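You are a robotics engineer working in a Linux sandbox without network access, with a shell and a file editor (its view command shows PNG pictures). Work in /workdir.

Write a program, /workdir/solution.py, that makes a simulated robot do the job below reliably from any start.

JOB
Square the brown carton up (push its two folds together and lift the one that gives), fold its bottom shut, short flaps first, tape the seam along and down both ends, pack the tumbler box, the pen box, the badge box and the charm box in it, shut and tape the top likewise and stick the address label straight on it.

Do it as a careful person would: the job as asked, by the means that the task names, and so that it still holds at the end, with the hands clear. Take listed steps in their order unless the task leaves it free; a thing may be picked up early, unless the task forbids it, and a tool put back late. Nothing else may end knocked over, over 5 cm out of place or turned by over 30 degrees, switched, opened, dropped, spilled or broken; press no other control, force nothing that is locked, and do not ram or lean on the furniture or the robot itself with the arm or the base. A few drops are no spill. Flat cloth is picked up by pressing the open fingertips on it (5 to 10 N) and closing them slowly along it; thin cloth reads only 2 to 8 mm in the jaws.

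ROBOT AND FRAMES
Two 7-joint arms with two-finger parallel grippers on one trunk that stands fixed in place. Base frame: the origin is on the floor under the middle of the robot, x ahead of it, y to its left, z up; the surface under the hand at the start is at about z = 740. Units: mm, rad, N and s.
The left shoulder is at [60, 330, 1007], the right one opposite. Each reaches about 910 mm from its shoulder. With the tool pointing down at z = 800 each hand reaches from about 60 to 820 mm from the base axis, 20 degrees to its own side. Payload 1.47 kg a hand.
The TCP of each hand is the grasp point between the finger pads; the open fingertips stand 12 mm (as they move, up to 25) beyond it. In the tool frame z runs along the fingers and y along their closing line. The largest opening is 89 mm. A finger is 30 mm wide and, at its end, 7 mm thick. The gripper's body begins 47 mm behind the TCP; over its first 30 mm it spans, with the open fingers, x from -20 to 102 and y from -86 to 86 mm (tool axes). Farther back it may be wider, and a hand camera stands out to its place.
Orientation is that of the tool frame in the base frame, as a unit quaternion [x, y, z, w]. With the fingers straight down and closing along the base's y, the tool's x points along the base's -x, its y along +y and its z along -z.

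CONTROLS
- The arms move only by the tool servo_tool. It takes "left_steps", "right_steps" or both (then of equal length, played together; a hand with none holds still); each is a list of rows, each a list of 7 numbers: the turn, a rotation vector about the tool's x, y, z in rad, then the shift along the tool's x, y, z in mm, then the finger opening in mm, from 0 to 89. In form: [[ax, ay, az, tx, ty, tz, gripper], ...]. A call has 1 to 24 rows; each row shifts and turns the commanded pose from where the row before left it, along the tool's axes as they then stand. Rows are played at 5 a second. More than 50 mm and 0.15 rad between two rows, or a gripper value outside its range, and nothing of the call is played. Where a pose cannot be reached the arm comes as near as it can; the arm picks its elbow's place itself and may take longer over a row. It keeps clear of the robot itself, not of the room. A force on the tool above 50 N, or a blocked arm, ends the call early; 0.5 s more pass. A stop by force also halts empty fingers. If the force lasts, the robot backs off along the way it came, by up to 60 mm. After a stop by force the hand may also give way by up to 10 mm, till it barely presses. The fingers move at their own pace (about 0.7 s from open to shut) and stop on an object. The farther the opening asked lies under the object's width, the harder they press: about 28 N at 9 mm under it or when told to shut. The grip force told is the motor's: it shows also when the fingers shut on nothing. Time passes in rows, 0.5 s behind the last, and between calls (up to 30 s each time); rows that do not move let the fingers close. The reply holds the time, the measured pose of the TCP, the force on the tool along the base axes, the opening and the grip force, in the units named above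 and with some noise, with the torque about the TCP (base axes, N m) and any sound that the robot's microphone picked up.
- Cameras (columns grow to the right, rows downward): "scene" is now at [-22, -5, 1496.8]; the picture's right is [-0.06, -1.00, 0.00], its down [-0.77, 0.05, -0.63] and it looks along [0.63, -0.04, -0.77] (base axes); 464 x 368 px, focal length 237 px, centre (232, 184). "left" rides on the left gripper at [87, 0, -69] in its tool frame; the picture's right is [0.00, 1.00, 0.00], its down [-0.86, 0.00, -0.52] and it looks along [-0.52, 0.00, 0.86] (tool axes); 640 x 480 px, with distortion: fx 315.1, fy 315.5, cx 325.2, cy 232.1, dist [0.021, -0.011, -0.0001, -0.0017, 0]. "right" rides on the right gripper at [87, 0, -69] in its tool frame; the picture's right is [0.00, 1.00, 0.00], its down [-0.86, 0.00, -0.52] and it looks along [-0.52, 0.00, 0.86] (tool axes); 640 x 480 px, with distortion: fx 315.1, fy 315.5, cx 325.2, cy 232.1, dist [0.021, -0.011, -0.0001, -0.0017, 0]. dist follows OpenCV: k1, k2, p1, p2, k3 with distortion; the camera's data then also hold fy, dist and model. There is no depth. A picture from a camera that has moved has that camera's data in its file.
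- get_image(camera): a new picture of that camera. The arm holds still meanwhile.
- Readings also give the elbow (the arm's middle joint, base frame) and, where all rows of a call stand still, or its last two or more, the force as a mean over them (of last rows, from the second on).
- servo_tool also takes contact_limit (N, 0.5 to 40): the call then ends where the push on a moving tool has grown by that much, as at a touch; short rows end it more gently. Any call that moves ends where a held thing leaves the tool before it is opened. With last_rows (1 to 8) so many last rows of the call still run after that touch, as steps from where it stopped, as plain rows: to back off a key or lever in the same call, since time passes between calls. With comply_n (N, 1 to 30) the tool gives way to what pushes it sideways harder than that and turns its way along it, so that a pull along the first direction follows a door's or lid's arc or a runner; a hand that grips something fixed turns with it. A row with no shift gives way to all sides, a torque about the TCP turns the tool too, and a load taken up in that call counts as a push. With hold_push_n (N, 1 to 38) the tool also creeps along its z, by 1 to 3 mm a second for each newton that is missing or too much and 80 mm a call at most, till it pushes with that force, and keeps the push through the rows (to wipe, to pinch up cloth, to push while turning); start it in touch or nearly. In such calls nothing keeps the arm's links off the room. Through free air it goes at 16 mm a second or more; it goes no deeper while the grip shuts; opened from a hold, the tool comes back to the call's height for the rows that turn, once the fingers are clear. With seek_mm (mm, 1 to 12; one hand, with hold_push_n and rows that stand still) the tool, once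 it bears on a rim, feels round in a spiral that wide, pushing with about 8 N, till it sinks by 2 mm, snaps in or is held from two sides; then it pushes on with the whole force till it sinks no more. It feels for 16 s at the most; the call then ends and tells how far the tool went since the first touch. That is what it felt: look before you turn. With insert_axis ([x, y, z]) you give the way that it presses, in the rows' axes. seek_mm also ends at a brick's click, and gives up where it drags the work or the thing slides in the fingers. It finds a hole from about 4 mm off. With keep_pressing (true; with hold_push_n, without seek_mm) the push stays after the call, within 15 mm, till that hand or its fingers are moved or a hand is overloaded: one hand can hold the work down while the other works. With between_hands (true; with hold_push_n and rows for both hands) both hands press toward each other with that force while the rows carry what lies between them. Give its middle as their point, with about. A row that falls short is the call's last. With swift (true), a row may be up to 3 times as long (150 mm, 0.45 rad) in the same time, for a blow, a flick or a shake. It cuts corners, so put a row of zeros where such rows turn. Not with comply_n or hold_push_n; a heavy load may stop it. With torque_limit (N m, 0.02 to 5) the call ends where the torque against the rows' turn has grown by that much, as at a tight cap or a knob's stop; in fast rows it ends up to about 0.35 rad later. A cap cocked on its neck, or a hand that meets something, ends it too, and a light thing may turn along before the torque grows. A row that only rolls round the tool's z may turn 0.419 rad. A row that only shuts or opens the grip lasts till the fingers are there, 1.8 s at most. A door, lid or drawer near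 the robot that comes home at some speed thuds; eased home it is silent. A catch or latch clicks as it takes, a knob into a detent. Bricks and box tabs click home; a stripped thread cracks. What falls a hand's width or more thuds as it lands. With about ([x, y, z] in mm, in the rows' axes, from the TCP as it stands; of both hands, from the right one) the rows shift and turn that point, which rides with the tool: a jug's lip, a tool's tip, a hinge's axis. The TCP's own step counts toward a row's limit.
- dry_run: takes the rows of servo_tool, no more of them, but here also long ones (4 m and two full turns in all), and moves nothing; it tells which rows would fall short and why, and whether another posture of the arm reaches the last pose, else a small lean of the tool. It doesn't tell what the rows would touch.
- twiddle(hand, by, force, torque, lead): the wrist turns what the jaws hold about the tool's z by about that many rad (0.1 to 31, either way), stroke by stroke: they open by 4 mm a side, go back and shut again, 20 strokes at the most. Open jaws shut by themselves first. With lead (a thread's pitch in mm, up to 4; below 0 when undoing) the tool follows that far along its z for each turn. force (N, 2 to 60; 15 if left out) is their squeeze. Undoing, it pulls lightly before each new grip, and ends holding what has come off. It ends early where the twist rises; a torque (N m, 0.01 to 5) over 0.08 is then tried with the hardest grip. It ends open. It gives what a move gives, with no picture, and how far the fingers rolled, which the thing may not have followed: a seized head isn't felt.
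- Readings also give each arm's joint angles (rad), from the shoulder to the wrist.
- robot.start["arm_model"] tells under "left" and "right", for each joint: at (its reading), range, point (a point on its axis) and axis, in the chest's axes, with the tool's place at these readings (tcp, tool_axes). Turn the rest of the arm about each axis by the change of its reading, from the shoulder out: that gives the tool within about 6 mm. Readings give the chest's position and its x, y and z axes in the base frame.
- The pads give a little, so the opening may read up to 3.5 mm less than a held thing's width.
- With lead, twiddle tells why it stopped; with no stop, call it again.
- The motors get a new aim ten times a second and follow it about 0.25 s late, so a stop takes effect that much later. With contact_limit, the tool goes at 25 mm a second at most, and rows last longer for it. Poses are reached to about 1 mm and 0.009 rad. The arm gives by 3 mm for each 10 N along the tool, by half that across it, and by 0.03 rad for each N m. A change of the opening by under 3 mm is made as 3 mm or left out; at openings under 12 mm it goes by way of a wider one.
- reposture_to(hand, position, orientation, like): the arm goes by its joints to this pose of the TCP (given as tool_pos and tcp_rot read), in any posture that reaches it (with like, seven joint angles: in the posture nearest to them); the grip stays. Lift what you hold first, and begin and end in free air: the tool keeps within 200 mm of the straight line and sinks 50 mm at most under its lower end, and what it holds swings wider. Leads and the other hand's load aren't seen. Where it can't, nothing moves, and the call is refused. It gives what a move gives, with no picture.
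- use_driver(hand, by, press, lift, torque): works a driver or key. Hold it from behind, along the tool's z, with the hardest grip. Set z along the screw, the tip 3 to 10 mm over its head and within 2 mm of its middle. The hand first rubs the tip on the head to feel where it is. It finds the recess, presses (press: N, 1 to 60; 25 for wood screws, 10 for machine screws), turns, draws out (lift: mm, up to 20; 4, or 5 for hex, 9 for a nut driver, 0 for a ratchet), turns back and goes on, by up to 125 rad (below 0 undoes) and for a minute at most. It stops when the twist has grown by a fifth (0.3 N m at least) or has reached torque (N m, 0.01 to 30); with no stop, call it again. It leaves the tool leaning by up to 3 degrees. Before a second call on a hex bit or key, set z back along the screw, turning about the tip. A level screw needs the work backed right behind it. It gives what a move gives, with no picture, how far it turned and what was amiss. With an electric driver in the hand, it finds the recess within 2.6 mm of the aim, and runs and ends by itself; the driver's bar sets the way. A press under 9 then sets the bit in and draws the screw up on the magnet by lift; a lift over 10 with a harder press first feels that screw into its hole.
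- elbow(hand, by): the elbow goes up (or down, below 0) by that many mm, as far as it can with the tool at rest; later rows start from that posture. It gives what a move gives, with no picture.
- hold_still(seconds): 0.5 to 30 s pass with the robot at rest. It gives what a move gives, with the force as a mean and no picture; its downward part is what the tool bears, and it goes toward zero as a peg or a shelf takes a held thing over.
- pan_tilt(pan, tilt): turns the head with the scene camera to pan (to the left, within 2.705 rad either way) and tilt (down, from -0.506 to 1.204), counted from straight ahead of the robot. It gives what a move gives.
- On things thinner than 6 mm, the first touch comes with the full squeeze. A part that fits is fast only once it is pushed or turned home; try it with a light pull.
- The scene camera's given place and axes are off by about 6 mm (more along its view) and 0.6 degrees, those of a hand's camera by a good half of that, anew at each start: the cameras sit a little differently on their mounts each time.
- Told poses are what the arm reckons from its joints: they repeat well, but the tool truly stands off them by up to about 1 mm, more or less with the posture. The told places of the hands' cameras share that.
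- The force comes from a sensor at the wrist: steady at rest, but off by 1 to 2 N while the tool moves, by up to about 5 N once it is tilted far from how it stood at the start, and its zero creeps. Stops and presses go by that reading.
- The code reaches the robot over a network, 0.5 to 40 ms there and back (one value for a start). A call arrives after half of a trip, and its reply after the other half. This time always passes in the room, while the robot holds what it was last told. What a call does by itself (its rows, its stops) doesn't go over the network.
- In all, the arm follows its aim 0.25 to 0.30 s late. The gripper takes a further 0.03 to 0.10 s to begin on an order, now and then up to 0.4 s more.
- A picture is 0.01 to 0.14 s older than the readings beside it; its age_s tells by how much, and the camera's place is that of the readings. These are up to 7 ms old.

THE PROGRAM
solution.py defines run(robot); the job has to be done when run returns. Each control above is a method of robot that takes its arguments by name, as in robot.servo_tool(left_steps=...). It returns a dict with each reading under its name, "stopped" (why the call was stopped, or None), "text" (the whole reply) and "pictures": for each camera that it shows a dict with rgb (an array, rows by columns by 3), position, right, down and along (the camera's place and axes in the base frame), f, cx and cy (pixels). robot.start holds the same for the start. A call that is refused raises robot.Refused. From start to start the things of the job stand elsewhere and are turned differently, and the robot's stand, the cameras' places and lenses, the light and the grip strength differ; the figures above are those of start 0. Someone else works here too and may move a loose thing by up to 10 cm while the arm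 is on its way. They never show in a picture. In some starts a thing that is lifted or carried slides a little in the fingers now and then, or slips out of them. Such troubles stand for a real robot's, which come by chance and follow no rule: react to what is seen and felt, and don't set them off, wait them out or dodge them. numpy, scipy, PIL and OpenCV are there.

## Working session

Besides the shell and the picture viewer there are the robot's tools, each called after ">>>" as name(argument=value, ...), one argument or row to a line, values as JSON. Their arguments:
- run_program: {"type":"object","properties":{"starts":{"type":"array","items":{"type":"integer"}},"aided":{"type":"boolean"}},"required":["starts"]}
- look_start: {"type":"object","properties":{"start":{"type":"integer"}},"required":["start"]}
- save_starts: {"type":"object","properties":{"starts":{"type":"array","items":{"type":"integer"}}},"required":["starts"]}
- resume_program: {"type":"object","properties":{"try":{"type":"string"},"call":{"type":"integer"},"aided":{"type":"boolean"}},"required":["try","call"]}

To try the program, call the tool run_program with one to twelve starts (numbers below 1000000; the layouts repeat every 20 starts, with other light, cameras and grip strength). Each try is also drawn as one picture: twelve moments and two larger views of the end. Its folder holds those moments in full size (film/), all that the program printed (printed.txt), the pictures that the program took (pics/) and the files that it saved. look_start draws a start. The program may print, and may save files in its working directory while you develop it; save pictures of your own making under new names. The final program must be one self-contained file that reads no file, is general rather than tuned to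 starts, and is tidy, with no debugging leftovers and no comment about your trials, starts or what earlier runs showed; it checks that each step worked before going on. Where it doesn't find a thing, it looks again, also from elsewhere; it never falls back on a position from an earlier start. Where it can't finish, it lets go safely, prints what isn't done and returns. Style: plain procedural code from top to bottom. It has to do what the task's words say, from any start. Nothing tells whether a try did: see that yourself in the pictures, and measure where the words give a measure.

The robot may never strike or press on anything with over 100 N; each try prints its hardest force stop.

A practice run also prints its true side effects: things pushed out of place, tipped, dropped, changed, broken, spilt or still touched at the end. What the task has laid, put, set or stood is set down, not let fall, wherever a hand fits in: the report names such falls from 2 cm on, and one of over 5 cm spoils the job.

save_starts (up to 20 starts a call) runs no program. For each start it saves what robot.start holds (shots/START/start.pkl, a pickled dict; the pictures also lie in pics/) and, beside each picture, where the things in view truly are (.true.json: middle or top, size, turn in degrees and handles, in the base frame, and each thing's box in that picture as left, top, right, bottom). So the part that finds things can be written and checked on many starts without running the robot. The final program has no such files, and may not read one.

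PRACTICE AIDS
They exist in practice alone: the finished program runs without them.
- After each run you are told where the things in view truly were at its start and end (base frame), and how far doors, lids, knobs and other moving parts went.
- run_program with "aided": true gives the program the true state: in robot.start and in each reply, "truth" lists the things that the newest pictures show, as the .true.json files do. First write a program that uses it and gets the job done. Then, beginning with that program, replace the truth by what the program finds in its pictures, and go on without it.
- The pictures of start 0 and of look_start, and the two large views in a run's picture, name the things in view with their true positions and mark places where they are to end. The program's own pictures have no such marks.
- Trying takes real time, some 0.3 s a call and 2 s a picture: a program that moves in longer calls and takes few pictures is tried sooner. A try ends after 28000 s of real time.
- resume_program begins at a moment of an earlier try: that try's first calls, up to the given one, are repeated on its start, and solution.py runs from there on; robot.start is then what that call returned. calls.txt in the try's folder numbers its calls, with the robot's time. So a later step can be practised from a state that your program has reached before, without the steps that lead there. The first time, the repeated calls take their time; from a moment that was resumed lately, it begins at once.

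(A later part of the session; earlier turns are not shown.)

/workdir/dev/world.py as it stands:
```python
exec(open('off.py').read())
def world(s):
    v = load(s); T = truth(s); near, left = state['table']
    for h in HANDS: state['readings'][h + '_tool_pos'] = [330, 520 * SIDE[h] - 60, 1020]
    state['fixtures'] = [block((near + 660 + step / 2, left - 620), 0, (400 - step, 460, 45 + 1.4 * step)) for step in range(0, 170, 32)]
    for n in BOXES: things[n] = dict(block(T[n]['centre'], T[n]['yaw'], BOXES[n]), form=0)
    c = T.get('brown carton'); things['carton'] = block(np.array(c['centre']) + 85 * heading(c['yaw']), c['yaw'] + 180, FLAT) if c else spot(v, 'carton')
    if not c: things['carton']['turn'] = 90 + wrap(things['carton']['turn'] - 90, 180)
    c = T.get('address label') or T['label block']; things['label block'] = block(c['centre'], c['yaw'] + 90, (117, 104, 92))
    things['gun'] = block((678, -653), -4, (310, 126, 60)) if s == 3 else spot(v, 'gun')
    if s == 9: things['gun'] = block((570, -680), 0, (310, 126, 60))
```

View /workdir/tmp/m.png

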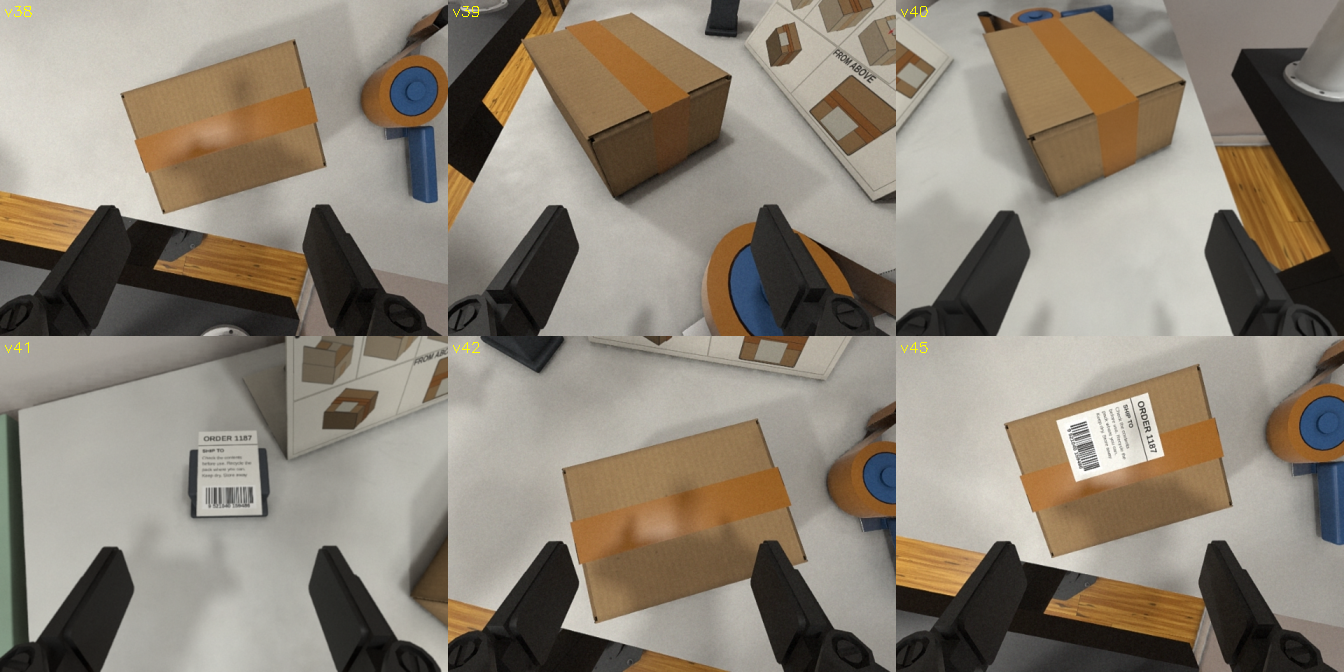

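```bash
cd /workdir/runs/044_start10; grep -v "roll<\|bear_down<\|== bear_down\|-> bear_down\|== roll\|-> roll\|set_jaws" log.txt | sed 's/stopped in row.*//; s/ kbf.*//' | cut -c1-150 | sed -n '1,215p'
```

```text
0 == survey
4 travel<park l [ 329  460 1021] F[-0.4 -0.2  0.5] w88.7  
8 travel<park r [ 331 -580 1019] F[-0.1  0.1  0.4] w88.7  
8 SPOT v01 carton [ 479.1 -193.5] 81.1 form 0 clear 
8 SPOT v01 gun [ 569.2 -492.3] 384.6 form 0 UNCLEAR true [582.0, -530.0, 769.0] 20.0
8 SPOT v01 label block [735.  127.6] -15.5 form 0 UNCLEAR 
8 SPOT v01 tumbler box [610.6 182.8] 110.0 form 0 clear true [620.0, 163.0, 768.0] -74.0
8 SPOT v01 pen box [488.   58.5] -4.7 form 0 clear true [493.0, 39.0, 752.0] 174.0
8 SPOT v01 badge box [457.8 183.3] 115.2 form 1 clear true [476.0, 167.0, 755.0] 29.0
8 SPOT v01 charm box [396.4 274.6] 166.1 form 0 clear true [406.0, 255.0, 752.0] 162.0
13 travel<look r [ 520 -476 1031] F[-0.4  0.5  0. ] w88.7  
13 SPOT v02 gun [ 589.  -527.8] 21.4 form 0 clear true [582.0, -530.0, 769.0] 20.0
16 travel<look r [ 430 -209 1055] F[0.1 0.3 0.3] w88.7  
16 SPOT v03 carton [ 483.6 -215. ] 80.6 form 0 clear 
19 travel<look l [617 163 974] F[-0.5 -0.3  0.3] w88.7  
19 SPOT v04 label block [739.6 109.7] 163.1 form 0 clear true [740.0, 105.0, 785.0] -107.0
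24 travel<park r [ 332 -579 1019] F[-0.1  0.3  0.2] w88.7  
25 change_posture<change_posture l [ 617  162 1010] F[-0.4 -0.3  0.4] w88.7  
29 change_posture<change_posture l [ 529  176 1072] F[-0.2 -0.5  0.4] w88.7  
29 POSTURE left [ 0.2  0.1  0.2  2.3  0.7 -0.2 -0.7] [ 0.6 -0.3 -0.2  2.2 -0.1  0.8  0.1] 
29 SPOT v05 tumbler box [621.6 166.6] 106.5 form 0 clear true [620.0, 163.0, 768.0] -74.0
29 SPOT v05 pen box [494.4  38.4] -5.4 form 0 clear true [493.0, 39.0, 752.0] 174.0
29 SPOT v05 badge box [474.8 169.1] 29.7 form 0 clear true [476.0, 167.0, 755.0] 29.0
29 SPOT v05 charm box [403.3 258.1] 162.0 form 0 clear true [406.0, 255.0, 752.0] 162.0
32 == choose_work_place
33 == square_up
33 == move_aside pen box
33 == carry pen box left (0, 0, 55) 810 18
33 == seize left pen box (0, 0, 55)
37 travel<seize l [551  34 879] F[ 0.1 -0.4  0. ] w53.9  
37 SPOT v06 pen box [494.9  42.1] 174.8 form 0 clear true [493.0, 39.0, 752.0] 174.0
40 seize<carry l [550  37 806] F[-0.3 -0.1 -0.1] w53.9  
42 seize<carry l [551  37 768] F[ 0.  -0.2  0.2] w53.9  
44 seize<carry l [551  37 789] F[ 0.1 -0.5 -1.2] w31.3  
46 seize<carry l [551  38 878] F[-0.2 -0.4 -0.9] w31.3  
46    -> seize True
50 travel<carry l [381 167 837] F[ 0.3 -0.4 -0.4] w31.3  
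50 == lower left
52 lower<carry l [382 167 779] F[ 0.1  0.  -0.9] w31.3  
55 lower<carry l [382 168 769] F[-0.4  0.   0.5] w31.3  STOP 
55    -> lower 1.0
58 back_off<carry l [381 167 878] F[-0.2  0.   0.1] w41.2  
59 back_off<carry l [381 167 878] F[0.1 0.1 0.1] w41.2  
64 travel<look l [363 146 995] F[-0.1 -0.3  0.3] w88.7  
64 SPOT v07 pen box [413.3 120.3] 120.9 form 0 clear true [412.0, 117.0, 752.0] -60.0
67 travel<park l [ 329  460 1019] F[-0.1 -0.8  0.2] w88.7  
69 travel<look r [ 434 -228 1055] F[-0.4  0.   0.4] w88.7  
69 SPOT v08 carton [ 483.9 -215.2] 80.4 form 0 clear 
69 == raise_fold
76 change_posture<change_posture l [521   6 818] F[-0.1 -0.2  0.1] w0.0  
76 POSTURE left [ 0.7 -1.5 -0.7  2.6 -0.9  1.6 -0.7] [ 0.9  0.5 -0.3  1.8  0.2  0.8  0.3] 
78 travel<raise_fold r [ 446 -437  816] F[ 0.1 -0.1  0.2] w0.0  
81 raise_fold<square_up l [521   6 768] F[ 0.1 -0.3 -0.1] w0.0 r [ 446 -435  766] F[-0.2  0.3  0. ] w0.0  
87 raise_fold<square_up l [521 -11 767] F[ 2.1 10.6  2.5] w0.0 r [ 449 -426  819] F[-1.8 -8.7  0.6] w0.0  
92 raise_fold<square_up l [ 494 -155  764] F[-0.3  2.  -2.2] w0.0 r [ 450 -415  936] F[-1.1  0.   0.5] w0.0  
92    -> raise_fold True
92 square_up<run r [ 451 -415  934] F[-1.7  0.1  5.6] w0.0  
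93 back_off<square_up l [ 496 -144  789] F[-0.9  0.4 -0.6] w0.0  
95 back_off<square_up l [512 -46 964] F[-0.4  0.1 -0.8] w0.0  
98 square_up<run r [ 468 -310  894] F[-1.6  1.7  0.7] w0.0  
118 square_up<run r [ 450 -421  934] F[-6.   1.6 16.7] w0.0  
119 back_off<square_up r [ 441 -472  986] F[-0.8  0.9 -0.9] w0.0  
121 back_off<square_up r [ 440 -472  986] F[-1.1  0.8 -1.1] w0.0  
124 travel<park l [ 329  459 1020] F[ 0.1 -0.5  0.3] w0.0  
126 travel<look r [ 418 -304 1128] F[-0.2 -0.1  0.3] w88.7  
126 SPOT v09 carton [ 468.5 -309.6] 80.2 form 0 clear true [ 469.  -306.5  828.5] 80.0
129 == stand_carton
129 == turn_carton
133 travel<bring_both l [ 492 -136  882] F[-0.7  0.5 -0.4] w45.0  
138 change_posture<change_posture r [ 433 -481  881] F[ 1.1 -1.4  2.5] w45.0  
138 POSTURE right [ 0.7 -0.8 -0.4  2.3 -0.4  1.2  0.4] [ 0.9 -1.4 -1.8  2.3 -0.2  1.  -2.4] 
139 turn_carton<stand_carton l [ 490 -146  867] F[-0.9  0.3 -0.1] w45.0 r [ 434 -471  866] F[ 1.  -1.3  2.3] w45.0  
141 turn_carton<stand_carton l [ 492 -162  866] F[ 0.3 15.7  0.9] w46.5 r [ 438 -459  867] F[ -1.4 -15.3   2.7] w45.6  
149 turn_carton<stand_carton l [520 -79 899] F[-1.3 16.1 -1.2] w46.5 r [ 525 -380  900] F[  1.6 -16.9   2.2] w45.9  
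152 turn_carton<stand_carton l [520 -78 884] F[-1.3  3.5 -0.9] w45.0 r [ 525 -382  884] F[ 1.  -4.   1.8] w45.0  STOP 
154 release_carton<turn_carton l [519 -65 884] F[-1.1  0.8 -0.7] w45.0 r [ 525 -394  885] F[ 1.2 -1.5  3.1] w45.0  
155 release_carton<turn_carton l [519 -43 885] F[-1.   0.6 -0.8] w45.0 r [ 524 -416  885] F[ 0.8 -1.1  2.4] w45.0  
155 == turn_carton
157 travel<bring_both l [474 -55 907] F[-0.5  0.7 -0.4] w45.0  
159 travel<bring_both r [ 486 -404  907] F[ 0.9 -1.1  2.1] w45.0  
160 turn_carton<stand_carton l [475 -65 891] F[-1.   0.6 -0.3] w45.0 r [ 486 -394  891] F[ 1.1 -1.   2. ] w45.0  
162 turn_carton<stand_carton l [480 -80 891] F[-2.7 19.4  3.9] w45.9 r [ 487 -382  891] F[  1.2 -19.7   2.3] w45.9  
164 turn_carton<stand_carton l [ 426 -101  905] F[-11.5  19.4  -0.6] w46.5 r [ 575 -364  911] F[ 11.5 -20.1   1.7] w46.5  
167 turn_carton<stand_carton l [ 426 -101  891] F[-1.9  3.1  1.3] w45.0 r [ 576 -365  895] F[ 2.1 -3.1  1.5] w45.0  STOP 
168 release_carton<turn_carton l [419 -89 891] F[-0.7  0.1 -0.3] w45.0 r [ 583 -376  895] F[ 0.8 -0.8  1.9] w45.0  
170 release_carton<turn_carton l [409 -70 891] F[-1.1 -0.1 -0.1] w45.0 r [ 594 -395  894] F[ 1.  -0.9  1.9] w45.0  
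172 change_posture<change_posture l [ 408  -71 1110] F[-0.9  0.1 -0.1] w45.0  
175 change_posture<change_posture l [ 331  459 1020] F[-0.1 -0.5  0.4] w45.0  
175 POSTURE left [ 2.7 -0.9 -1.6  2.6  0.7 -0.8 -1.4] [ 0.5 -1.3 -0.7  2.7 -0.8  1.3 -0.9] 
182 travel<look r [ 450 -241 1223] F[-0.1 -0.2  0.3] w88.7  
182 SPOT v10 carton [ 507.8 -223.5] 119.5 form 0 clear true [ 506.5 -228.5  876. ] 119.0
182 == true_up_camera
185 travel<look r [ 520 -273 1212] F[ 0.6 -0.7  1.1] w88.7  
185 SPOT v11 carton [ 500.6 -229.2] 119.1 form 0 clear true [ 506.5 -228.5  876. ] 119.0
191 travel<look r [ 496 -173 1212] F[-0.8  0.6 -0.5] w88.7  
191 SPOT v12 carton [ 515.2 -229.9] 119.5 form 0 clear true [ 506.5 -228.5  876. ] 119.0
193 == fold_flaps 928.5
193 == fold_short_flaps 928.5
195 change_posture<change_posture l [ 330  459 1110] F[ 0.2 -0.2  0. ] w45.0  
198 change_posture<change_posture l [422 -76 994] F[-0.8 -0.3  0.9] w49.6  
198 POSTURE left [ 0.5 -1.3 -0.7  2.7 -0.8  1.3 -0.9] [ 0.9 -0.1  0.   2.4  1.2  0.1 -1.3] 
207 change_posture<change_posture r [ 594 -381  992] F[ 0.8 -0.7  1.5] w49.9  
207 POSTURE right [ 0.5  0.1  0.   1.2 -0.4  1.9  1.8] [-0.2  0.8 -0.3  0.9  0.7  2.1 -2.4] 
208 fold_short_flaps<fold_flaps l [432 -94 993] F[-0.8  0.1  0.1] w49.6 r [ 584 -364  993] F[ 0.6 -0.7  1.8] w49.9  
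211 fold_short_flaps<fold_flaps l [ 469 -158  956] F[-2.1  2.5  4.1] w49.9 r [ 548 -301  955] F[ 2.  -3.6  5.9] w50.5  
213 fold_short_flaps<fold_flaps l [ 470 -162  940] F[-0.7  1.3  4.1] w49.9 r [ 546 -297  939] F[ 1.  -2.1  6.1] w50.5  
227 fold_short_flaps<fold_flaps l [ 460 -143  979] F[-0.7  0.3 -0.2] w49.6 r [ 556 -314  979] F[ 0.9 -0.9  1.5] w49.9  
228 fold_short_flaps<fold_flaps l [ 419  -71 1048] F[-0.5  0.   0.1] w49.6 r [ 597 -387 1047] F[ 0.9 -0.8  1.9] w49.9  
228 == fold_long_flaps 928.5
233 travel<fold_long_flaps r [ 538 -212 1054] F[-0.3  0.2  0. ] w88.7  
237 travel<fold_long_flaps l [ 374 -173 1050] F[-0.4  0.3  0. ] w0.0  
238 fold_long_flaps<fold_flaps r [ 539 -211  979] F[ 0.1  0.2 -0.2] w88.7  
240 fold_long_flaps<fold_flaps r [ 538 -211  932] F[-0.1 -0.7  3.4] w89.3  
247 fold_long_flaps<fold_flaps l [ 452 -131  956] F[ 0.8 -1.1  3.3] w0.0  
249 back_off<fold_long_flaps r [ 538 -212 1054] F[0.1 0.1 0.1] w40.0  
251 back_off<fold_long_flaps r [ 607 -225 1060] F[ 0.3 -0.2  0.1] w0.0  
257 back_off<fold_long_flaps l [ 448 -132  973] F[-0.9 -0.7  1. ] w0.0  
259 back_off<fold_long_flaps l [ 422 -146 1084] F[-0.5 -0.5 -0.2] w0.0  
266 fold_long_flaps<fold_flaps r [ 532 -266  955] F[-0.3  0.6  4. ] w0.0  
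273 back_off<fold_long_flaps r [ 533 -266  973] F[0.7 0.4 1.7] w0.0  
275 back_off<fold_long_flaps r [ 559 -252 1085] F[-0.1 -0.3  0.7] w0.0  
279 travel<park l [ 332  462 1019] F[ 0.2 -0.9 -0.4] w0.0  
281 travel<look r [ 457 -241 1201] F[-0.5  0.1  0.6] w88.7  
281 SPOT v13 carton [ 504.9 -229.8] 118.8 form 0 clear true [ 505.5 -227.5  876. ] 119.0
282 == tape_seam 928.5
285 travel<park r [ 330 -580 1018] F[-0.2 -0.1  0.4] w88.7  
285 == bridge_flaps 928.5
289 travel<bridge_flaps l [ 467 -161 1037] F[-0.3 -0.7  0.3] w75.6  
290 ELBOW left [ 130.2  249.1 1285. ] [ 129.   250.  1284.8] [0.87, 0.19, -0.02, 1.81, 0.2, 0.64, -0.35]
294 bridge_flaps<tape_seam l [ 464 -156  949] F[-2.   2.2  9.8] w77.5  
298 == take_gun
300 travel<look r [ 541 -509 1030] F[-0.5  0.2  0. ] w88.7  
300 SPOT v14 gun [ 584.7 -533.3] 21.3 form 0 clear 
304 SWING right [ 0.4 -0.2 -0.7  2.2 -0.2  0.7  0.2] [-0.7 -0.4  0.   2.5  0.9  0.6  1.8] True
306 travel<take_gun r [ 536 -570  912] F[ 0.  -0.6  1.2] w56.1  
306 SPOT v15 gun [ 579.9 -533.5] 21.3 form 0 UNCLEAR true [582.0, -530.0, 769.0] 20.0
308 take_gun<tape_seam r [ 535 -570  827] F[-0.1 -0.5  1.1] w56.1  
311 take_gun<tape_seam r [ 548 -566  772] F[-0.9 -0.9  1.3] w56.1  
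314 take_gun<tape_seam r [ 548 -566  822] F[ 0.  -0.2 -3.2] w22.0 g28  
314 == poise_gun 928.5
318 poise_gun<tape_seam r [ 454 -566 1022] F[-0.3  0.2 -3.6] w22.0 g28  
322 SWING right [-0.6 -0.4 -0.   2.5  0.8  0.6  1.9] [ 1.5 -0.8 -1.7  1.4  0.4  1.4 -0.4] True
324 poise_gun<tape_seam r [ 586 -380 1187] F[ 1.1 -1.  -1.6] w22.0 g28  
326 ELBOW right [  78.  -496.  1252.9] [ 125.  -611.9 1079. ] [1.63, -1.41, -1.09, 1.75, -0.51, 1.16, 0.27]
327 == run_tape 928.5
330 run_tape<tape_seam r [ 664 -524  966] F[ 0.5 -1.3 -1.6] w22.0 g28  
340 round_corner<run_tape r [ 639 -482 1038] F[ 4.4 -8.1 -2.6] w22.9 g28 : rip 
341 round_corner<run_tape r [ 638 -479 1046] F[ 2.4 -5.   1.1] w22.0 g28 : rip 
342 round_corner<run_tape r [ 638 -475 1048] F[ 1.  -1.8 -0.2] w22.0 g28  
346 run_tape<tape_seam r [ 600 -407 1112] F[ 0.4 -0.8 -2.5] w22.0 g28  
357 == hold_beside_seam 928.5
358 back_off<hold_beside_seam l [ 465 -155  968] F[-1.  -0.3 -0.1] w75.6  STOP 
359 back_off<hold_beside_seam l [ 465 -156  968] F[-0.3  0.6 -0.2] w75.6  
360 back_off<hold_beside_seam l [ 465 -156  968] F[-0.8  0.5  0.1] w75.6  
362 hold_beside_seam<run_tape l [ 530 -112  979] F[-1.4  0.4 -0.7] w0.0  
382 round_corner<run_tape r [ 373    7 1058] F[-1.7  2.9  0. ] w22.0 g28  
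387 run_tape<tape_seam r [351  48 993] F[-1.4  0.4 -4.2] w22.0 g28  
391 == lift_gun 928.5
392 back_off<lift_gun r [346  56 951] F[-1.2  0.9 -4.3] w22.0 g28  
394 back_off<lift_gun r [ 342   62 1089] F[-1.2  0.1 -4.6] w22.0 g28 : snap 
397 lift_gun<tape_seam r [ 584 -381 1190] F[-0.5  0.4 -3.7] w22.0 g28  
397 == lay_gun_down
402 SWING right [ 1.4 -1.1 -0.9  2.1 -1.3  0.9 -0. ] [-0.7 -0.4  0.   2.5  0.9  0.6  1.8] True
404 travel<lay_gun_down r [ 549 -565 1001] F[ 0.1 -0.4 -2.7] w22.0 g28  
405 lay_gun_down<tape_seam r [ 550 -564  834] F[-0.1 -0.1 -3. ] w22.0 g28  
405 == lower right
408 lower<lay_gun_down r [ 550 -563  785] F[ 0.2 -0.4 -3. ] w22.0 g28  
411 lower<lay_gun_down r [ 551 -564  772] F[-0.1 -0.2 -1.9] w22.0 g28  STOP 
411    -> lower -0.5
413 back_off<lay_gun_down r [ 538 -568  786] F[-0.1 -0.1  1. ] w55.5 g0  
415 back_off<lay_gun_down r [ 539 -568  950] F[0.1 0.  0.7] w55.5 g0  
417 back_off<tape_seam l [ 533 -114 1054] F[-0.8  0.6 -1. ] w0.0  
417 back_off<tape_seam l [ 533 -114 1054] F[-0.9  0.7 -1.1] w0.0  
417 == keep_gun_at_home
422 travel<look r [ 539 -514 1032] F[-0.5  0.5 -0.2] w88.7 g0  
422 SPOT v16 gun [ 589.3 -533. ] 22.3 form 0 clear true [588.0, -530.0, 769.0] 21.0
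422 == is_taped 928.5
428 travel<park l [ 330  460 1021] F[-0.2 -0.6  0.3] w0.0  
430 travel<look r [ 456 -242 1140] F[0.6 0.  0.1] w88.7  
430 SPOT v17 carton [ 507.2 -233.7] 119.2 form 0 clear true [ 508.5 -231.5  876. ] 119.0
430 == tape_share
430    -> tape_share 1.0
434 travel<look r [ 552 -491  967] F[ 1.2 -1.5  2.7] w88.7  
434 == tape_share
434    -> tape_share 1.0
438 travel<look l [446  24 967] F[-1.1  0.8 -0.7] w88.7  
438 == tape_share
438    -> tape_share 1.0
438    -> is_taped True
439 == flip_carton
439 == turn_carton
440 change_posture<change_posture l [ 446   24 1029] F[-1.   0.5 -0.8] w88.7  
447 change_posture<change_posture l [422 -79 887] F[-0.8 -0.1 -0.1] w45.3  
447 POSTURE left [-0.6 -0.   0.9  2.4  1.5  1.1 -2.3] [ 1.2  0.2 -0.4  2.3  2.4  0.3  0.6] 
452 travel<bring_both r [ 593 -387  886] F[ 1.3 -0.9  1.8] w45.3  
454 turn_carton<flip_carton l [426 -88 872] F[-0.6  0.2 -0.2] w45.3 r [ 588 -378  871] F[ 1.2 -0.8  2.1] w45.3  
456 turn_carton<flip_carton l [ 434 -102  871] F[-12.4  15.8   5.9] w46.8 r [ 579 -368  872] F[ 12.  -15.5   2.3] w45.9  
472 turn_carton<flip_carton l [426 -98 842] F[-8.4 13.6 -0.4] w45.9 r [ 573 -362  848] F[  9.1 -14.1   2.1] w45.9  
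475 turn_carton<flip_carton l [426 -98 829] F[-1.4  2.5  1.5] w45.3 r [ 573 -364  833] F[ 2.3 -2.8  1.6] w45.3  STOP 
476 release_carton<turn_carton l [420 -86 830] F[-0.6 -0.1 -0.4] w45.3 r [ 580 -375  833] F[ 1.  -0.7  2.1] w45.3  
477 release_carton<turn_carton l [409 -67 829] F[-0.5  0.   0.1] w45.3 r [ 590 -394  834] F[ 1.3 -0.9  2.1] w45.3  
479 change_posture<change_posture l [ 409  -66 1028] F[-0.4  0.7 -0.1] w45.3  
483 change_posture<change_posture l [ 330  459 1019] F[ 0.  -0.5  0.4] w45.3  
483 POSTURE left [ 1.5  0.3 -0.6  2.4  2.6  0.5 -2.6] [ 0.5 -1.3 -0.7  2.7 -0.7  1.3 -0.9] 
488 travel<look r [ 450 -241 1140] F[ 0.  -0.3  0.3] w88.3  
488 SPOT v20 carton [ 497.9 -232.4] 120.3 form 0 clear true [ 498.5 -230.5  792. ] 119.0
490 == pack_boxes
490 == pack tumbler box -33 747
490 == move_aside tumbler box
490 == carry tumbler box left (0, 15, 0) 810 18
490 == seize left tumbler box (0, 15, 0)
493 travel<park r [ 330 -579 1020] F[0.  0.7 0.1] w88.3  
498 travel<seize l [613 201 894] F[ 0.2  0.2 -0.3] w78.1  
498 SPOT v21 tumbler box [615.5 165.3] -73.3 form 0 clear true [620.0, 163.0, 768.0] -74.0
500 seize<carry l [611 185 837] F[ 0.1  0.  -0.4] w78.1  
```

```bash
cd /workdir/runs/044_start10; grep -v "roll<\|bear_down<\|== bear_down\|-> bear_down\|== roll\|-> roll\|set_jaws\|== lower\|seize<\|== seize\|lower<" log.txt | sed 's/stopped in row.*//; s/ kbf.*//' | cut -c1-150 | awk '$1>=500 && $1<990'
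```

```text
507    -> seize True
510 travel<carry l [505   4 856] F[ 0.2  0.3 -2.7] w54.9  
515    -> lower -0.8
518 back_off<carry l [506   4 899] F[ 0.3  0.  -0.4] w64.8  
519 back_off<carry l [506   4 898] F[ 0.3 -0.2 -0.6] w64.8  
522 travel<look l [ 457   31 1028] F[-0.1  0.1 -0.2] w88.7  
522 SPOT v22 tumbler box [499.7   1.8] 30.1 form 0 clear true [498.0, -1.0, 768.0] -150.0
522 == carry tumbler box right (0, 0, 0) 960 39.0
527 travel<park l [ 332  461 1020] F[ 0.2 -0.4  0.3] w88.7  
531 travel<seize r [499   2 896] F[0.  0.4 0.1] w78.4  
531 SPOT v23 tumbler box [498.9  -4. ] 29.7 form 0 clear true [498.0, -1.0, 768.0] -150.0
540    -> seize True
545 travel<carry r [ 511 -263 1005] F[ 0.   0.  -1.5] w54.2  
556    -> lower 1.0
561 back_off<carry r [ 511 -263 1045] F[0.5 0.3 0. ] w64.8  
562 back_off<carry r [ 511 -263 1044] F[0.1 0.2 0. ] w64.8  
562 == inside tumbler box
566 travel<look r [ 447 -244 1087] F[0.6 0.4 0.8] w88.7  
566    -> inside True
567 == push_to_near_wall
570 travel<push_to_near_wall r [ 552 -240  982] F[0.1 0.  0.7] w0.0  
573 push_to_near_wall<pack_boxes r [ 552 -240  832] F[ 0.3 -0.2  0.7] w0.0  
575 push_to_near_wall<pack_boxes r [ 552 -240  808] F[ 0.5 -0.4  0.6] w0.0  
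579 push_to_near_wall<pack_boxes r [ 503 -268  794] F[1.1 1.2 0.4] w0.0  
579 back_off<push_to_near_wall r [ 509 -265  799] F[ 0.   0.3 -0.2] w0.0  
580 back_off<push_to_near_wall r [ 509 -265  799] F[0.1 0.3 0.1] w0.0  
584 back_off<push_to_near_wall r [ 509 -264 1004] F[0.1 0.2 0.2] w0.0  
584 back_off<push_to_near_wall r [ 510 -264 1004] F[-0.1  0.2  0. ] w0.0  
584 == pack pen box -33 747
584 == move_aside pen box
584 == carry pen box left (0, 0, -55) 810 18
588 travel<park r [ 330 -580 1019] F[-0.1  0.3  0.2] w0.0  
595 change_posture<change_posture l [442  72 879] F[ 0.3  0.1 -0.2] w53.9  
595 POSTURE left [ 0.4 -1.2 -0.7  2.7 -0.7  1.2 -1. ] [0.6 0.1 0.  2.2 0.  0.8 2.7] 
595 SPOT v25 pen box [408. 117.] 120.5 form 0 UNCLEAR true [412.0, 117.0, 752.0] -60.0
605    -> seize True
609 travel<carry l [414  59 838] F[-0.1  0.1 -0.7] w31.3  
615    -> lower 1.1
618 back_off<carry l [413  58 879] F[ 0.1  0.3 -0.3] w41.2  
619 back_off<carry l [413  58 878] F[ 0.1  0.1 -0.4] w41.2  
621 travel<look l [424  88 995] F[ 0.1 -0.2 -0.1] w88.7  
621 SPOT v26 pen box [470.3  61.4] 0.4 form 0 clear true [469.0, 59.0, 752.0] -180.0
621 == carry pen box right (0, 0, 0) 960 71.0
624 travel<park l [ 329  460 1020] F[ 0.5 -0.4  0. ] w88.7  
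629 travel<seize r [470  62 878] F[0.3 0.1 0.5] w53.9  
629 SPOT v27 pen box [471.1  56.5] 0.0 form 0 clear true [469.0, 59.0, 752.0] -180.0
638    -> seize True
643 travel<carry r [ 525 -255  989] F[ 0.   0.1 -0.1] w31.3  
654    -> lower 0.4
659 back_off<carry r [ 526 -254 1028] F[ 0.1 -0.1  0.2] w41.2  
660 back_off<carry r [ 526 -254 1028] F[0.1 0.  0.1] w41.2  
660 == inside pen box
664 travel<look r [ 448 -243 1089] F[-0.1  0.1  0.5] w88.3  
664    -> inside True
665 == pack badge box 82 747
665 == carry badge box right (270, 15, 0) 960 65.0
668 travel<seize r [491 140 875] F[ 0.4 -0.3  1. ] w77.5  
668 SPOT v29 badge box [475.8 164.3] 29.1 form 0 clear true [476.0, 167.0, 755.0] 29.0
676    -> seize True
679 travel<carry r [ 460 -166  989] F[ 0.3 -0.2  0.6] w54.9  
690    -> lower 0.8
695 back_off<carry r [ 459 -168 1028] F[ 0.5 -0.4  0.8] w64.8  
696 back_off<carry r [ 459 -168 1028] F[ 0.6 -0.5  0.7] w64.8  
696 == inside badge box
699 travel<look r [ 446 -245 1087] F[0.2 0.1 0.6] w88.7  
699    -> inside True
700 == pack charm box 74 777.0
700 == carry charm box right (0, 15, 0) 960 41.0
701 travel<park l [ 330  460 1020] F[0.2 0.3 0.2] w88.7  
706 travel<seize r [371 267 874] F[-0.5  0.1 -0.1] w70.1  
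706 SPOT v31 charm box [409.1 254.5] -17.8 form 0 clear true [406.0, 255.0, 752.0] 162.0
714    -> seize True
716 change_posture<change_posture r [ 356  217 1027] F[ 0.2  0.1 -0.1] w46.8  
724 change_posture<change_posture r [ 463 -173  990] F[ 0.  -0.7  0.7] w46.8  
724 POSTURE right [-1.4 -1.   2.2  1.2  0.5  1.2 -1.9] [ 0.3 -0.1 -0.1  2.1  0.3  1.2  1.2] 
734    -> lower -0.1
738 back_off<carry r [ 462 -174 1031] F[ 0.4 -0.5  0.8] w56.7  
739 back_off<carry r [ 462 -174 1030] F[ 0.5 -0.4  0.8] w56.7  
739 == inside charm box
742 travel<look r [ 446 -243 1089] F[-0.1  0.   0.4] w88.7  
742    -> inside True
744 travel<look r [ 446 -243 1140] F[0.1 0.1 0.2] w88.7  
744 SPOT v33 carton [ 495.6 -234.3] 119.1 form 0 clear true [ 497.  -231.5  792. ] 119.0
746 == fold_flaps 845.5
746 == fold_short_flaps 845.5
750 change_posture<change_posture l [410 -81 910] F[-0.2  1.6  0.1] w49.9  
750 POSTURE left [ 0.2 -1.1 -0.6  2.7 -0.5  1.1 -1.1] [ 0.8  0.1  0.2  2.3  2.1  0.1 -2.2] 
754 travel<bring_both r [ 580 -387  912] F[ 1.2 -0.8  1.9] w49.9  
755 fold_short_flaps<fold_flaps l [420 -98 910] F[-0.6  0.4  0.1] w49.9 r [ 570 -370  911] F[ 0.8 -1.3  2. ] w49.9  
758 fold_short_flaps<fold_flaps l [ 456 -163  872] F[-1.   3.6  3.7] w50.5 r [ 536 -307  872] F[ 2.  -3.9  6.4] w49.9  
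760 fold_short_flaps<fold_flaps l [ 458 -167  858] F[-0.7  2.5  4.2] w49.9 r [ 534 -302  857] F[ 1.4 -2.1  5.8] w49.9  
774 fold_short_flaps<fold_flaps l [ 447 -148  896] F[0.  0.5 0. ] w49.9 r [ 543 -320  898] F[ 0.9 -1.1  2.2] w49.9  
775 fold_short_flaps<fold_flaps l [407 -76 965] F[-0.1  1.  -0.2] w49.9 r [ 583 -393  966] F[ 1. -1.  2.] w49.9  
775 == fold_long_flaps 845.5
779 travel<fold_long_flaps r [ 525 -217  972] F[-0.1  0.3  0.1] w88.7  
783 travel<fold_long_flaps l [ 363 -178  967] F[0.  0.9 0.1] w0.0  
784 fold_long_flaps<fold_flaps r [ 525 -216  898] F[-0.3  0.4  0.5] w88.7  
786 fold_long_flaps<fold_flaps r [ 526 -217  850] F[1.1 0.6 3.6] w89.3  
793 fold_long_flaps<fold_flaps l [ 441 -136  872] F[1.2 1.  3.4] w0.0  
796 back_off<fold_long_flaps r [ 526 -217  972] F[-0.1 -0.3  0.2] w40.0  
797 back_off<fold_long_flaps r [ 594 -230  978] F[ 0.7 -0.9  0.5] w0.0  
803 back_off<fold_long_flaps l [ 436 -136  890] F[-1.3  1.1  1.3] w0.0  
805 back_off<fold_long_flaps l [ 411 -150 1002] F[ 0.1  1.  -0.4] w0.0  
812 fold_long_flaps<fold_flaps r [ 519 -273  872] F[ 0.3 -0.5  4.5] w0.0  
819 back_off<fold_long_flaps r [ 520 -273  892] F[ 1.4 -0.4  2.7] w0.0  
821 back_off<fold_long_flaps r [ 546 -258 1004] F[ 0.2 -0.7  0.4] w0.0  
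825 travel<park l [ 331  461 1018] F[0.2 0.4 0.1] w0.0  
826 travel<look r [ 444 -246 1118] F[ 0.1 -0.1  0.6] w88.7  
826 SPOT v34 carton [ 497.1 -234.7] 118.9 form 0 clear true [ 497.5 -232.5  792. ] 119.0
828 == tape_seam 845.5
831 travel<park r [ 330 -581 1021] F[-0.3  0.2  0.4] w88.7  
831 == bridge_flaps 845.5
836 travel<bridge_flaps l [ 458 -165  954] F[-0.2  0.7  0. ] w75.6  
836 ELBOW left [ 150.   239.  1276.1] [ 150.   239.  1276.1] [0.72, 0.27, 0.17, 1.96, 0.14, 0.4, -0.31]
841 bridge_flaps<tape_seam l [ 456 -161  866] F[-2.3  4.2  9.9] w77.5  
846 == take_gun
850 travel<look r [ 540 -515 1032] F[ 0.  -0.1  0. ] w88.7  
850 SPOT v35 gun [ 590.2 -533.4] 22.5 form 0 clear 
854 SWING right [ 1.2 -0.8 -1.2  2.1 -1.   1.1  0.7] [-0.7 -0.4  0.   2.5  0.9  0.6  1.8] True
856 travel<take_gun r [ 542 -572  911] F[ 0.2 -0.2  0.7] w56.1  
856 SPOT v36 gun [ 585.6 -533.4] 382.5 form 0 UNCLEAR 
858 take_gun<tape_seam r [ 542 -573  827] F[ 0.7 -0.3  1.1] w56.1  
861 take_gun<tape_seam r [ 554 -567  772] F[-0.4 -0.8  1.3] w56.1  
864 take_gun<tape_seam r [ 553 -567  822] F[ 0.  -0.4 -2.9] w22.0 g28  
864 == poise_gun 845.5
867 poise_gun<tape_seam r [ 453 -567 1021] F[-0.3  0.1 -3.8] w22.0 g28  
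871 SWING right [-0.7 -0.4  0.   2.5  0.9  0.6  1.8] [ 1.5 -1.3 -1.4  1.6 -0.2  1.3 -0.2] True
872 poise_gun<tape_seam r [ 579 -385 1106] F[ 0.7 -1.2 -1.7] w22.0 g28  
873 ELBOW right [  75.1 -606.  1118. ] [  88. -619. 1071.] [1.49, -1.41, -1.26, 1.93, -0.42, 1.03, 0.11]
874 == run_tape 845.5
878 run_tape<tape_seam r [ 656 -528  883] F[ 1.1 -1.  -0.8] w22.0 g28  
888 round_corner<run_tape r [ 631 -487  960] F[ 2.2 -5.7  2.8] w22.0 g27 : rip 
889 round_corner<run_tape r [ 631 -482  962] F[ 1.6 -2.5 -0.2] w22.0 g28  
890 round_corner<run_tape r [ 630 -481  966] F[ 0.7 -1.2 -1.6] w22.0 g28  
894 run_tape<tape_seam r [ 593 -412 1031] F[ 0.8 -0.7 -2.5] w22.0 g28  
905 == hold_beside_seam 845.5
906 back_off<hold_beside_seam l [ 455 -161  883] F[-0.5  0.5 -0.1] w75.3  STOP 
908 back_off<hold_beside_seam l [ 456 -162  881] F[-0.5  0.5 -0.1] w75.3  
909 back_off<hold_beside_seam l [ 456 -162  881] F[-0.5  0.5  0. ] w75.3  
911 hold_beside_seam<run_tape l [ 522 -117  896] F[-0.7  1.  -0.4] w0.0  
932 round_corner<run_tape r [364   4 974] F[-2.1  2.7  1. ] w22.0 g28  
937 run_tape<tape_seam r [343  44 909] F[-0.8  0.2 -3.8] w22.0 g28  
942 == lift_gun 845.5
943 back_off<lift_gun r [339  51 866] F[-0.8  0.3 -4.2] w22.0 g28  
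945 back_off<lift_gun r [ 334   58 1004] F[-0.9  0.4 -4.1] w22.0 g28 : snap 
948 lift_gun<tape_seam r [ 577 -385 1106] F[ 0.1 -0.1 -3.3] w22.0 g28  
948 == lay_gun_down
953 SWING right [ 1.1 -0.9 -1.1  2.3 -1.4  0.6  0. ] [-0.7 -0.4  0.   2.5  0.9  0.6  1.8] True
954 travel<lay_gun_down r [ 555 -567 1001] F[ 0.4 -0.4 -2.5] w22.0 g28  
956 lay_gun_down<tape_seam r [ 556 -565  834] F[ 0.4 -0.6 -2.8] w22.0 g28  
962    -> lower -0.6
964 back_off<lay_gun_down r [ 544 -571  786] F[ 0.4 -0.4  1.2] w55.5 g0  
966 back_off<lay_gun_down r [ 544 -570  949] F[ 0.9 -0.7  1.3] w55.5 g0  
968 back_off<tape_seam l [ 524 -120  970] F[-1.1  1.  -0.4] w0.0  
968 back_off<tape_seam l [ 525 -120  970] F[-1.3  1.1 -0.5] w0.0  
968 == keep_gun_at_home
973 travel<look r [ 543 -514 1031] F[-0.1  0.3  0.3] w88.7 g0  
973 SPOT v37 gun [ 595.4 -534.4] 23.1 form 0 clear true [593.0, -531.0, 769.0] 22.0
973 == is_taped 845.5
979 travel<park l [ 330  459 1018] F[-0.4 -0.3  0.1] w0.0  
981 travel<look r [ 446 -245 1056] F[ 0.4 -0.2  0.4] w88.7  
981 SPOT v38 carton [ 498.9 -237.5] 118.8 form 0 clear true [ 500.  -235.5  792. ] 119.0
981 == tape_share
981    -> tape_share 1.0
985 travel<look r [ 541 -495  883] F[ 1.  -1.6  2.8] w88.7  
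985 == tape_share
985    -> tape_share 1.0
988 travel<look l [440  19 881] F[-1.2  1.1 -1.5] w88.7  
988 == tape_share
988    -> tape_share 1.0
988    -> is_taped True
989 == stick_label
989 == take_label
```

```bash
cd /workdir/runs/044_start11; grep  "POSTURE\|STOP\|== [a-z_]* [a-z]* box\|SPOT\|RAISED\|->" log.txt | grep -v "bear_down\|-> roll\|lower<\|== seize" | sed 's/stopped in row.*//; s/ kbf.*//' | cut -c1-150 | awk '$1<700'
```

```text
8 SPOT v01 carton [ 397.1 -241.2] 89.9 form 0 clear 
8 SPOT v01 gun [ 428.5 -590.6] 10.1 form 0 UNCLEAR true [424.0, -591.0, 769.0] 10.0
8 SPOT v01 label block [610.4  81.6] -0.4 form 0 UNCLEAR 
8 SPOT v01 tumbler box [436.4 291.9] 19.0 form 0 clear true [427.0, 280.0, 768.0] -162.0
8 SPOT v01 pen box [470.5 111.8] 93.3 form 1 clear true [464.0, 106.0, 752.0] -88.0
8 SPOT v01 badge box [576.9 201.7] 46.4 form 0 clear true [567.0, 193.0, 755.0] -131.0
8 SPOT v01 charm box [288.5 119.2] 10.3 form 0 clear true [281.0, 111.0, 752.0] 7.0
13 SPOT v02 gun [ 429.3 -595.2] 10.9 form 0 clear true [424.0, -591.0, 769.0] 10.0
16 SPOT v03 carton [ 391.5 -245.9] 90.5 form 0 clear 
20 SPOT v04 label block [601.   71.1] 0.8 form 0 clear true [600.0, 75.0, 785.0] -90.0
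26 SPOT v05 tumbler box [427.7 275.9] 17.3 form 0 clear true [427.0, 280.0, 768.0] -162.0
26 SPOT v05 pen box [465.9 102.2] -87.2 form 0 clear true [464.0, 106.0, 752.0] -88.0
26 SPOT v05 badge box [568.5 189.8] -40.5 form 0 clear true [567.0, 193.0, 755.0] -131.0
26 SPOT v05 charm box [281.9 106.4] 5.6 form 0 clear true [281.0, 111.0, 752.0] 7.0
34 SPOT v06 carton [ 391.7 -246.2] 90.2 form 0 clear 
52    -> raise_fold True
85 SPOT v07 carton [ 390.3 -349.1] 90.4 form 0 clear true [ 389.5 -340.5  828.5] 90.0
93 POSTURE left [-2.1  1.7  2.4  2.6 -1.1  1.8 -0.6] [ 0.   0.9  0.9  2.4 -0.3 -0.9 -1.4] 
98 POSTURE right [ 0.4 -1.  -0.2  2.5 -0.3  1.3  0.3] [ 0.9 -1.4 -1.8  2.1 -0.2  1.4 -2.5] 
114 turn_carton<stand_carton l [490 -80 883] F[0.6 2.2 0.2] w44.9 r [ 494 -381  882] F[-0.2 -2.   0.3] w54.4  STOP 
128 turn_carton<stand_carton l [ 395 -102  892] F[-1.6  3.1  1.2] w44.4 r [ 546 -364  896] F[ 1.3 -2.1 -0.7] w44.4  STOP 
140 SPOT v08 carton [ 476.5 -230.3] 118.9 form 0 clear true [ 474. -231.  876.] 118.0
143 SPOT v09 carton [ 472. -228.] 119.1 form 0 clear true [ 474. -231.  876.] 118.0
149 SPOT v10 carton [ 473.5 -234.6] -61.3 form 0 clear true [ 474. -231.  876.] 118.0
162 POSTURE right [ 0.4  0.   0.2  1.3 -0.4  1.9  1.8] [-0.1  0.6 -0.4  1.2  0.7  2.  -2.5] 
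193 POSTURE left [-1.  -0.5  1.4  2.  -1.9 -0.9  1.9] [ 0.6 -0.1  0.5  2.1  0.   0.5  1.5] 
237 SPOT v11 carton [ 472.2 -231.8] -61.3 form 0 clear true [ 474.  -232.5  876. ] 118.0
248 POSTURE left [ 0.3 -1.2 -0.6  2.7 -0.6  1.2 -1. ] [ 0.7  0.1  0.2  1.9  0.1  0.6 -0.2] 
260 SPOT v12 gun [ 426.4 -592.9] 10.7 form 0 clear 
265 SPOT v13 gun [ 421.4 -595.1] 10.7 form 0 UNCLEAR true [424.0, -591.0, 769.0] 10.0
313 back_off<hold_beside_seam l [ 431 -158  970] F[-0.5  0.8  0.3] w75.7  STOP 
367    -> lower 0.6
377 SPOT v14 gun [ 431.3 -594.8] 11.3 form 0 clear true [428.0, -593.0, 769.0] 10.0
386 SPOT v15 carton [ 478.2 -236.9] 120.1 form 0 clear true [ 479. -238.  876.] 120.0
386    -> tape_share 1.0
389    -> tape_share 1.0
393    -> tape_share 1.0
393    -> is_taped True
402 POSTURE left [-1.2  1.3  1.6  2.6 -0.4  0.3 -1.1] [-0.8 -0.7  1.7  2.4  2.4  0.6  1.2] 
430 turn_carton<flip_carton l [399 -98 832] F[-2.7  2.6  1.3] w44.9 r [ 545 -362  832] F[ 1.5 -2.   1. ] w44.9  STOP 
441 SPOT v18 carton [ 471.9 -229. ] 120.2 form 0 clear true [ 473.  -229.5  792. ] 120.0
443 == pack tumbler box -33 747
443 == move_aside tumbler box
443 == carry tumbler box left (0, 0, 0) 810 18
447 SPOT v19 tumbler box [429.5 276.8] 17.3 form 0 clear true [427.0, 280.0, 768.0] -162.0
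455    -> seize True
463    -> lower 2.2
471 SPOT v20 tumbler box [381.2 114.7] 89.7 form 0 clear true [381.0, 118.0, 768.0] -90.0
471 == carry tumbler box right (0, 0, 0) 960 39.0
477 SPOT v21 tumbler box [380.9 118.9] 89.3 form 0 clear true [381.0, 118.0, 768.0] -90.0
485    -> seize True
501    -> lower 1.2
507 == inside tumbler box
511    -> inside True
529 == pack pen box -33 747
529 == move_aside pen box
529 == carry pen box left (0, 0, -55) 810 18
536 SPOT v23 pen box [461.2 101.1] 92.3 form 0 UNCLEAR true [464.0, 106.0, 752.0] -88.0
545    -> seize True
556    -> lower -0.4
563 SPOT v24 pen box [437.5  84. ] 30.2 form 0 clear true [437.0, 88.0, 752.0] 30.0
563 == carry pen box right (0, 0, 0) 960 71.0
572 SPOT v25 pen box [437.5  87.6] 29.9 form 0 clear true [437.0, 88.0, 752.0] 30.0
580    -> seize True
595    -> lower 1.7
600 == inside pen box
604    -> inside True
605 == pack badge box 82 747
605 == move_aside badge box
605 == carry badge box left (180, 0, 0) 810 18
615 POSTURE left [-0.1 -1.  -0.4  2.7 -0.2  1.1 -1.3] [ 1.   0.4 -0.8  1.9  0.4  1.   2.5] 
615 SPOT v27 badge box [567.  195.7] -41.2 form 0 clear true [567.0, 193.0, 755.0] -131.0
623    -> seize True
634 POSTURE left [ 1.   0.4 -0.8  1.9  0.4  0.9  2.4] [ 2.5 -1.1 -1.6  2.  -1.1  1.3 -1.8] 
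639    -> lower 0.3
647 SPOT v28 badge box [470.6  55.6] 0.0 form 0 clear true [470.0, 60.0, 755.0] -90.0
647 == carry badge box right (180, 15, 0) 960 65.0
655 SPOT v29 badge box [470.4  59.7] -0.7 form 0 clear true [470.0, 60.0, 755.0] -90.0
663    -> seize True
672 POSTURE right [ 0.2  0.3  0.7  2.  -0.6  0.8 -1.8] [ 0.3 -0.2 -0.   2.2  0.3  1.2  1.2] 
683    -> lower 0.8
689 == inside badge box
692    -> inside True
693 == pack charm box 74 777.0
693 == carry charm box right (0, 15, 0) 960 41.0
696 SPOT v31 charm box [280.2 110.2] 6.8 form 0 clear true [281.0, 111.0, 752.0] 7.0
```

```bash
cd /workdir; grep -l "dry_run" dev/*.py src/*.py runs/*/solution.py 2>/dev/null | head -20; grep -h -i "dry" runs/*/printed.txt runs/*/log.txt 2>/dev/null | cut -c1-600 | head -12; cat dev/fake.py
```

```text
dev/e18.py
dev/r3.py
dev/r4.py
runs/022_start0/solution.py
runs/022_start20/solution.py
runs/022_start40/solution.py
runs/022_start60/solution.py
runs/036_start3/solution.py
runs/037_start3/solution.py
runs/038_start1/solution.py
runs/038_start12/solution.py
runs/038_start14/solution.py
runs/038_start4/solution.py
runs/038_start5/solution.py
runs/038_start9/solution.py
runs/039_start3/solution.py
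runs/040_start3/solution.py
exec(open('world.py').read())
import copy, traceback
REAL = dict(globals())
class Kin:
    class Refused(Exception): pass
    def __init__(s, start):
        s.start = start; s.q = {h: np.array(start[h + '_joint angles'], float)[None] for h in HANDS}; s.w = {h: 89 for h in HANDS}; s.t = 0; s.cmd = {}
    def reply(s):
        r = {'stopped': None, 'text': '', 'clock': s.t}
        for h in HANDS:
            p, a, j, _ = arm_chain(h, s.q[h])
            r.update({h + '_tool_pos': p[0], h + '_tcp_rot': Rotation.from_matrix(a[0]).as_quat(), h + '_joint angles': s.q[h][0], h + '_elbow': j[0, 3],
                      h + '_contact_force': np.zeros(3), h + '_width': s.w[h], h + '_finger_force': 20})
        return r
    def servo_tool(s, left_steps=None, right_steps=None, **k):
        for h, rows in (('left', left_steps), ('right', right_steps)):
            if not rows: continue
            assert len(rows) <= 24
            p, a, _, _ = arm_chain(h, s.q[h]); p, a = p[0], a[0]
            for r in rows:
                assert np.linalg.norm(r[:3]) <= 0.15 and np.linalg.norm(r[3:6]) <= 50 and 0 <= r[6] <= 89, r
                p = p + a @ r[3:6]; a = a @ Rotation.from_rotvec(r[:3]).as_matrix(); s.w[h] = r[6]
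                s.q[h], miss, _ = solve_arm(h, (p, a), s.q[h], 4)
        s.t += 0.2 * len(left_steps or right_steps) + 0.6
        return s.reply()
    def elbow(s, hand, by): return s.reply()
    def hold_still(s, seconds): s.t += seconds; return s.reply()
    def reposture_to(s, hand, position, like, orientation): s.q[hand] = np.array(like)[None]; s.t += 4; print('P' + hand[0], end=' '); return s.reply()
_move = move
def move(paths, *a, **k):
    r = _move(paths, *a, **k)
    if r: print('[%s: %s]' % ('<'.join(f.name for f in traceback.extract_stack()[-2:-6:-1] if f.name != 'go'), r), end=' ')
    return r
_cp = change_posture
def change_posture(*a):
    n = len(a[2]); r = _cp(*a)
    if len(a[2]) == n: r0, r = r, 'no posture'
    else: r0 = r
    if r and 'no posture' in r: print('[%s: %s]' % ('<'.join(f.name for f in traceback.extract_stack()[-3:-6:-1]), r), end=' ')
    if r and 'no posture' in r and os.environ.get('V'):
        hand, path, _ = a; print('\n  at', aim(hand)[0], reading(hand, 'joint angles'), 'clear now %.0f' % clearance([aim(hand)], others(), state['load'][hand]), 'to', path[0][0], len(path))
        height = max(TABLE + max(170, things['carton']['size'][2]) + 100, TABLE + 100 + np.linalg.norm(np.reshape(state['load'][hand], (-1, 3)), axis=1).max(initial=0))
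        print('  path alone %.2f' % max(postures_for(hand, path, 200)[1], default=-9))
        for entry in [raised(hand, path[0], height), raised(hand, (np.array([380, 400 * SIDE[hand], height]), *path[0][1:]), height)]:
            q, sc = postures_for(hand, way_over(hand, entry, path[0]) + path[1:]); print('  entry', entry[0], len(q), (sc > 0.05).sum(), 'best %.2f' % max(sc, default=-9), 'swing', sorted(round(swing_room(hand, x)) for x in q[sc > 0.05])[-4:])
    return r0
def picture(c): return None
def spot(view, name): return dict(copy.deepcopy(things[name]), clear=True, form=0) if name != 'carton' else dict(things[name], size=np.array(state['carton forms'][0][0], float), clear=True, form=0)
def find_flat_carton():
    if 'goal' in state: things['carton'] = state.pop('goal')
    state['carton forms'] = [solid(FLAT)]; find('carton')
_pd = plan_drag
def plan_drag(c): w, p = _pd(c); state['goal'] = w[-1]; print('drag', end=' '); return w, p
def holds(h, w): return True
def has_gun(): return True
_sl = swing_like
def swing_like(*a):
    r = _sl(*a)
    if not r: print('[no room for swing_like<%s]' % sys._getframe(1).f_code.co_name, reading('right', 'joint angles'), aim('right')[0], swing_room('right', solve_arm('right', a[1], a[2][None], 30)[0][0]), things['carton']['size'], end=' ')
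    return r
def push_on(*a): return PUSH if sys._getframe(1).f_code.co_name == 'roll' else 0
def tape_share(*a): return 1
def sample(*a): return np.array([99])
def coloured(*a): return 0
def match(view, name, shapes, at, turns): return dict(at=at, turn=turns[0], seen=1)
def bear_down(h, pose, n): go(h, pose); return 0
def lower(h, pose): go(h, pose); return 0
def force(h):
    n = sys._getframe(1).f_code.co_name, sys._getframe(2).f_code.co_name
    return -5 * heading(things['carton']['turn']) if 'raise_fold' in n else 10 * SIDE[h] * Y if 'turn_carton' in n else np.zeros(3)
def survey(): [park(h) for h in HANDS]
_carry = carry
def carry(name, hand, *a): print('%s:%s' % (hand[0], name[:3]), end=' '); return _carry(name, hand, *a)
_begin = begin
FAKE = dict(globals())
for s in map(int, sys.argv[1:]):
    DROOP = 12 * (s % 2); begin = _begin
    globals().update({n: REAL[n] for n in ('picture', 'spot', 'sample', 'coloured', 'match')}); world(s); globals().update({n: FAKE[n] for n in ('picture', 'spot', 'sample', 'coloured', 'match')}); t0 = time.time(); k = Kin(state['robot'].start); state['robot'] = k; state['readings'].update(k.reply()); state['aim'] = {h: (*measured(h)[:2], 89) for h in HANDS}
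    for key in ('gun home', 'roller at', 'goal', 'carton held'): state.pop(key, None)
    def begin(r): pass
    print(s, end=': '); run(k); print('   sim %.0f cpu %.0f' % (k.t, time.time() - t0), flush=True)
```

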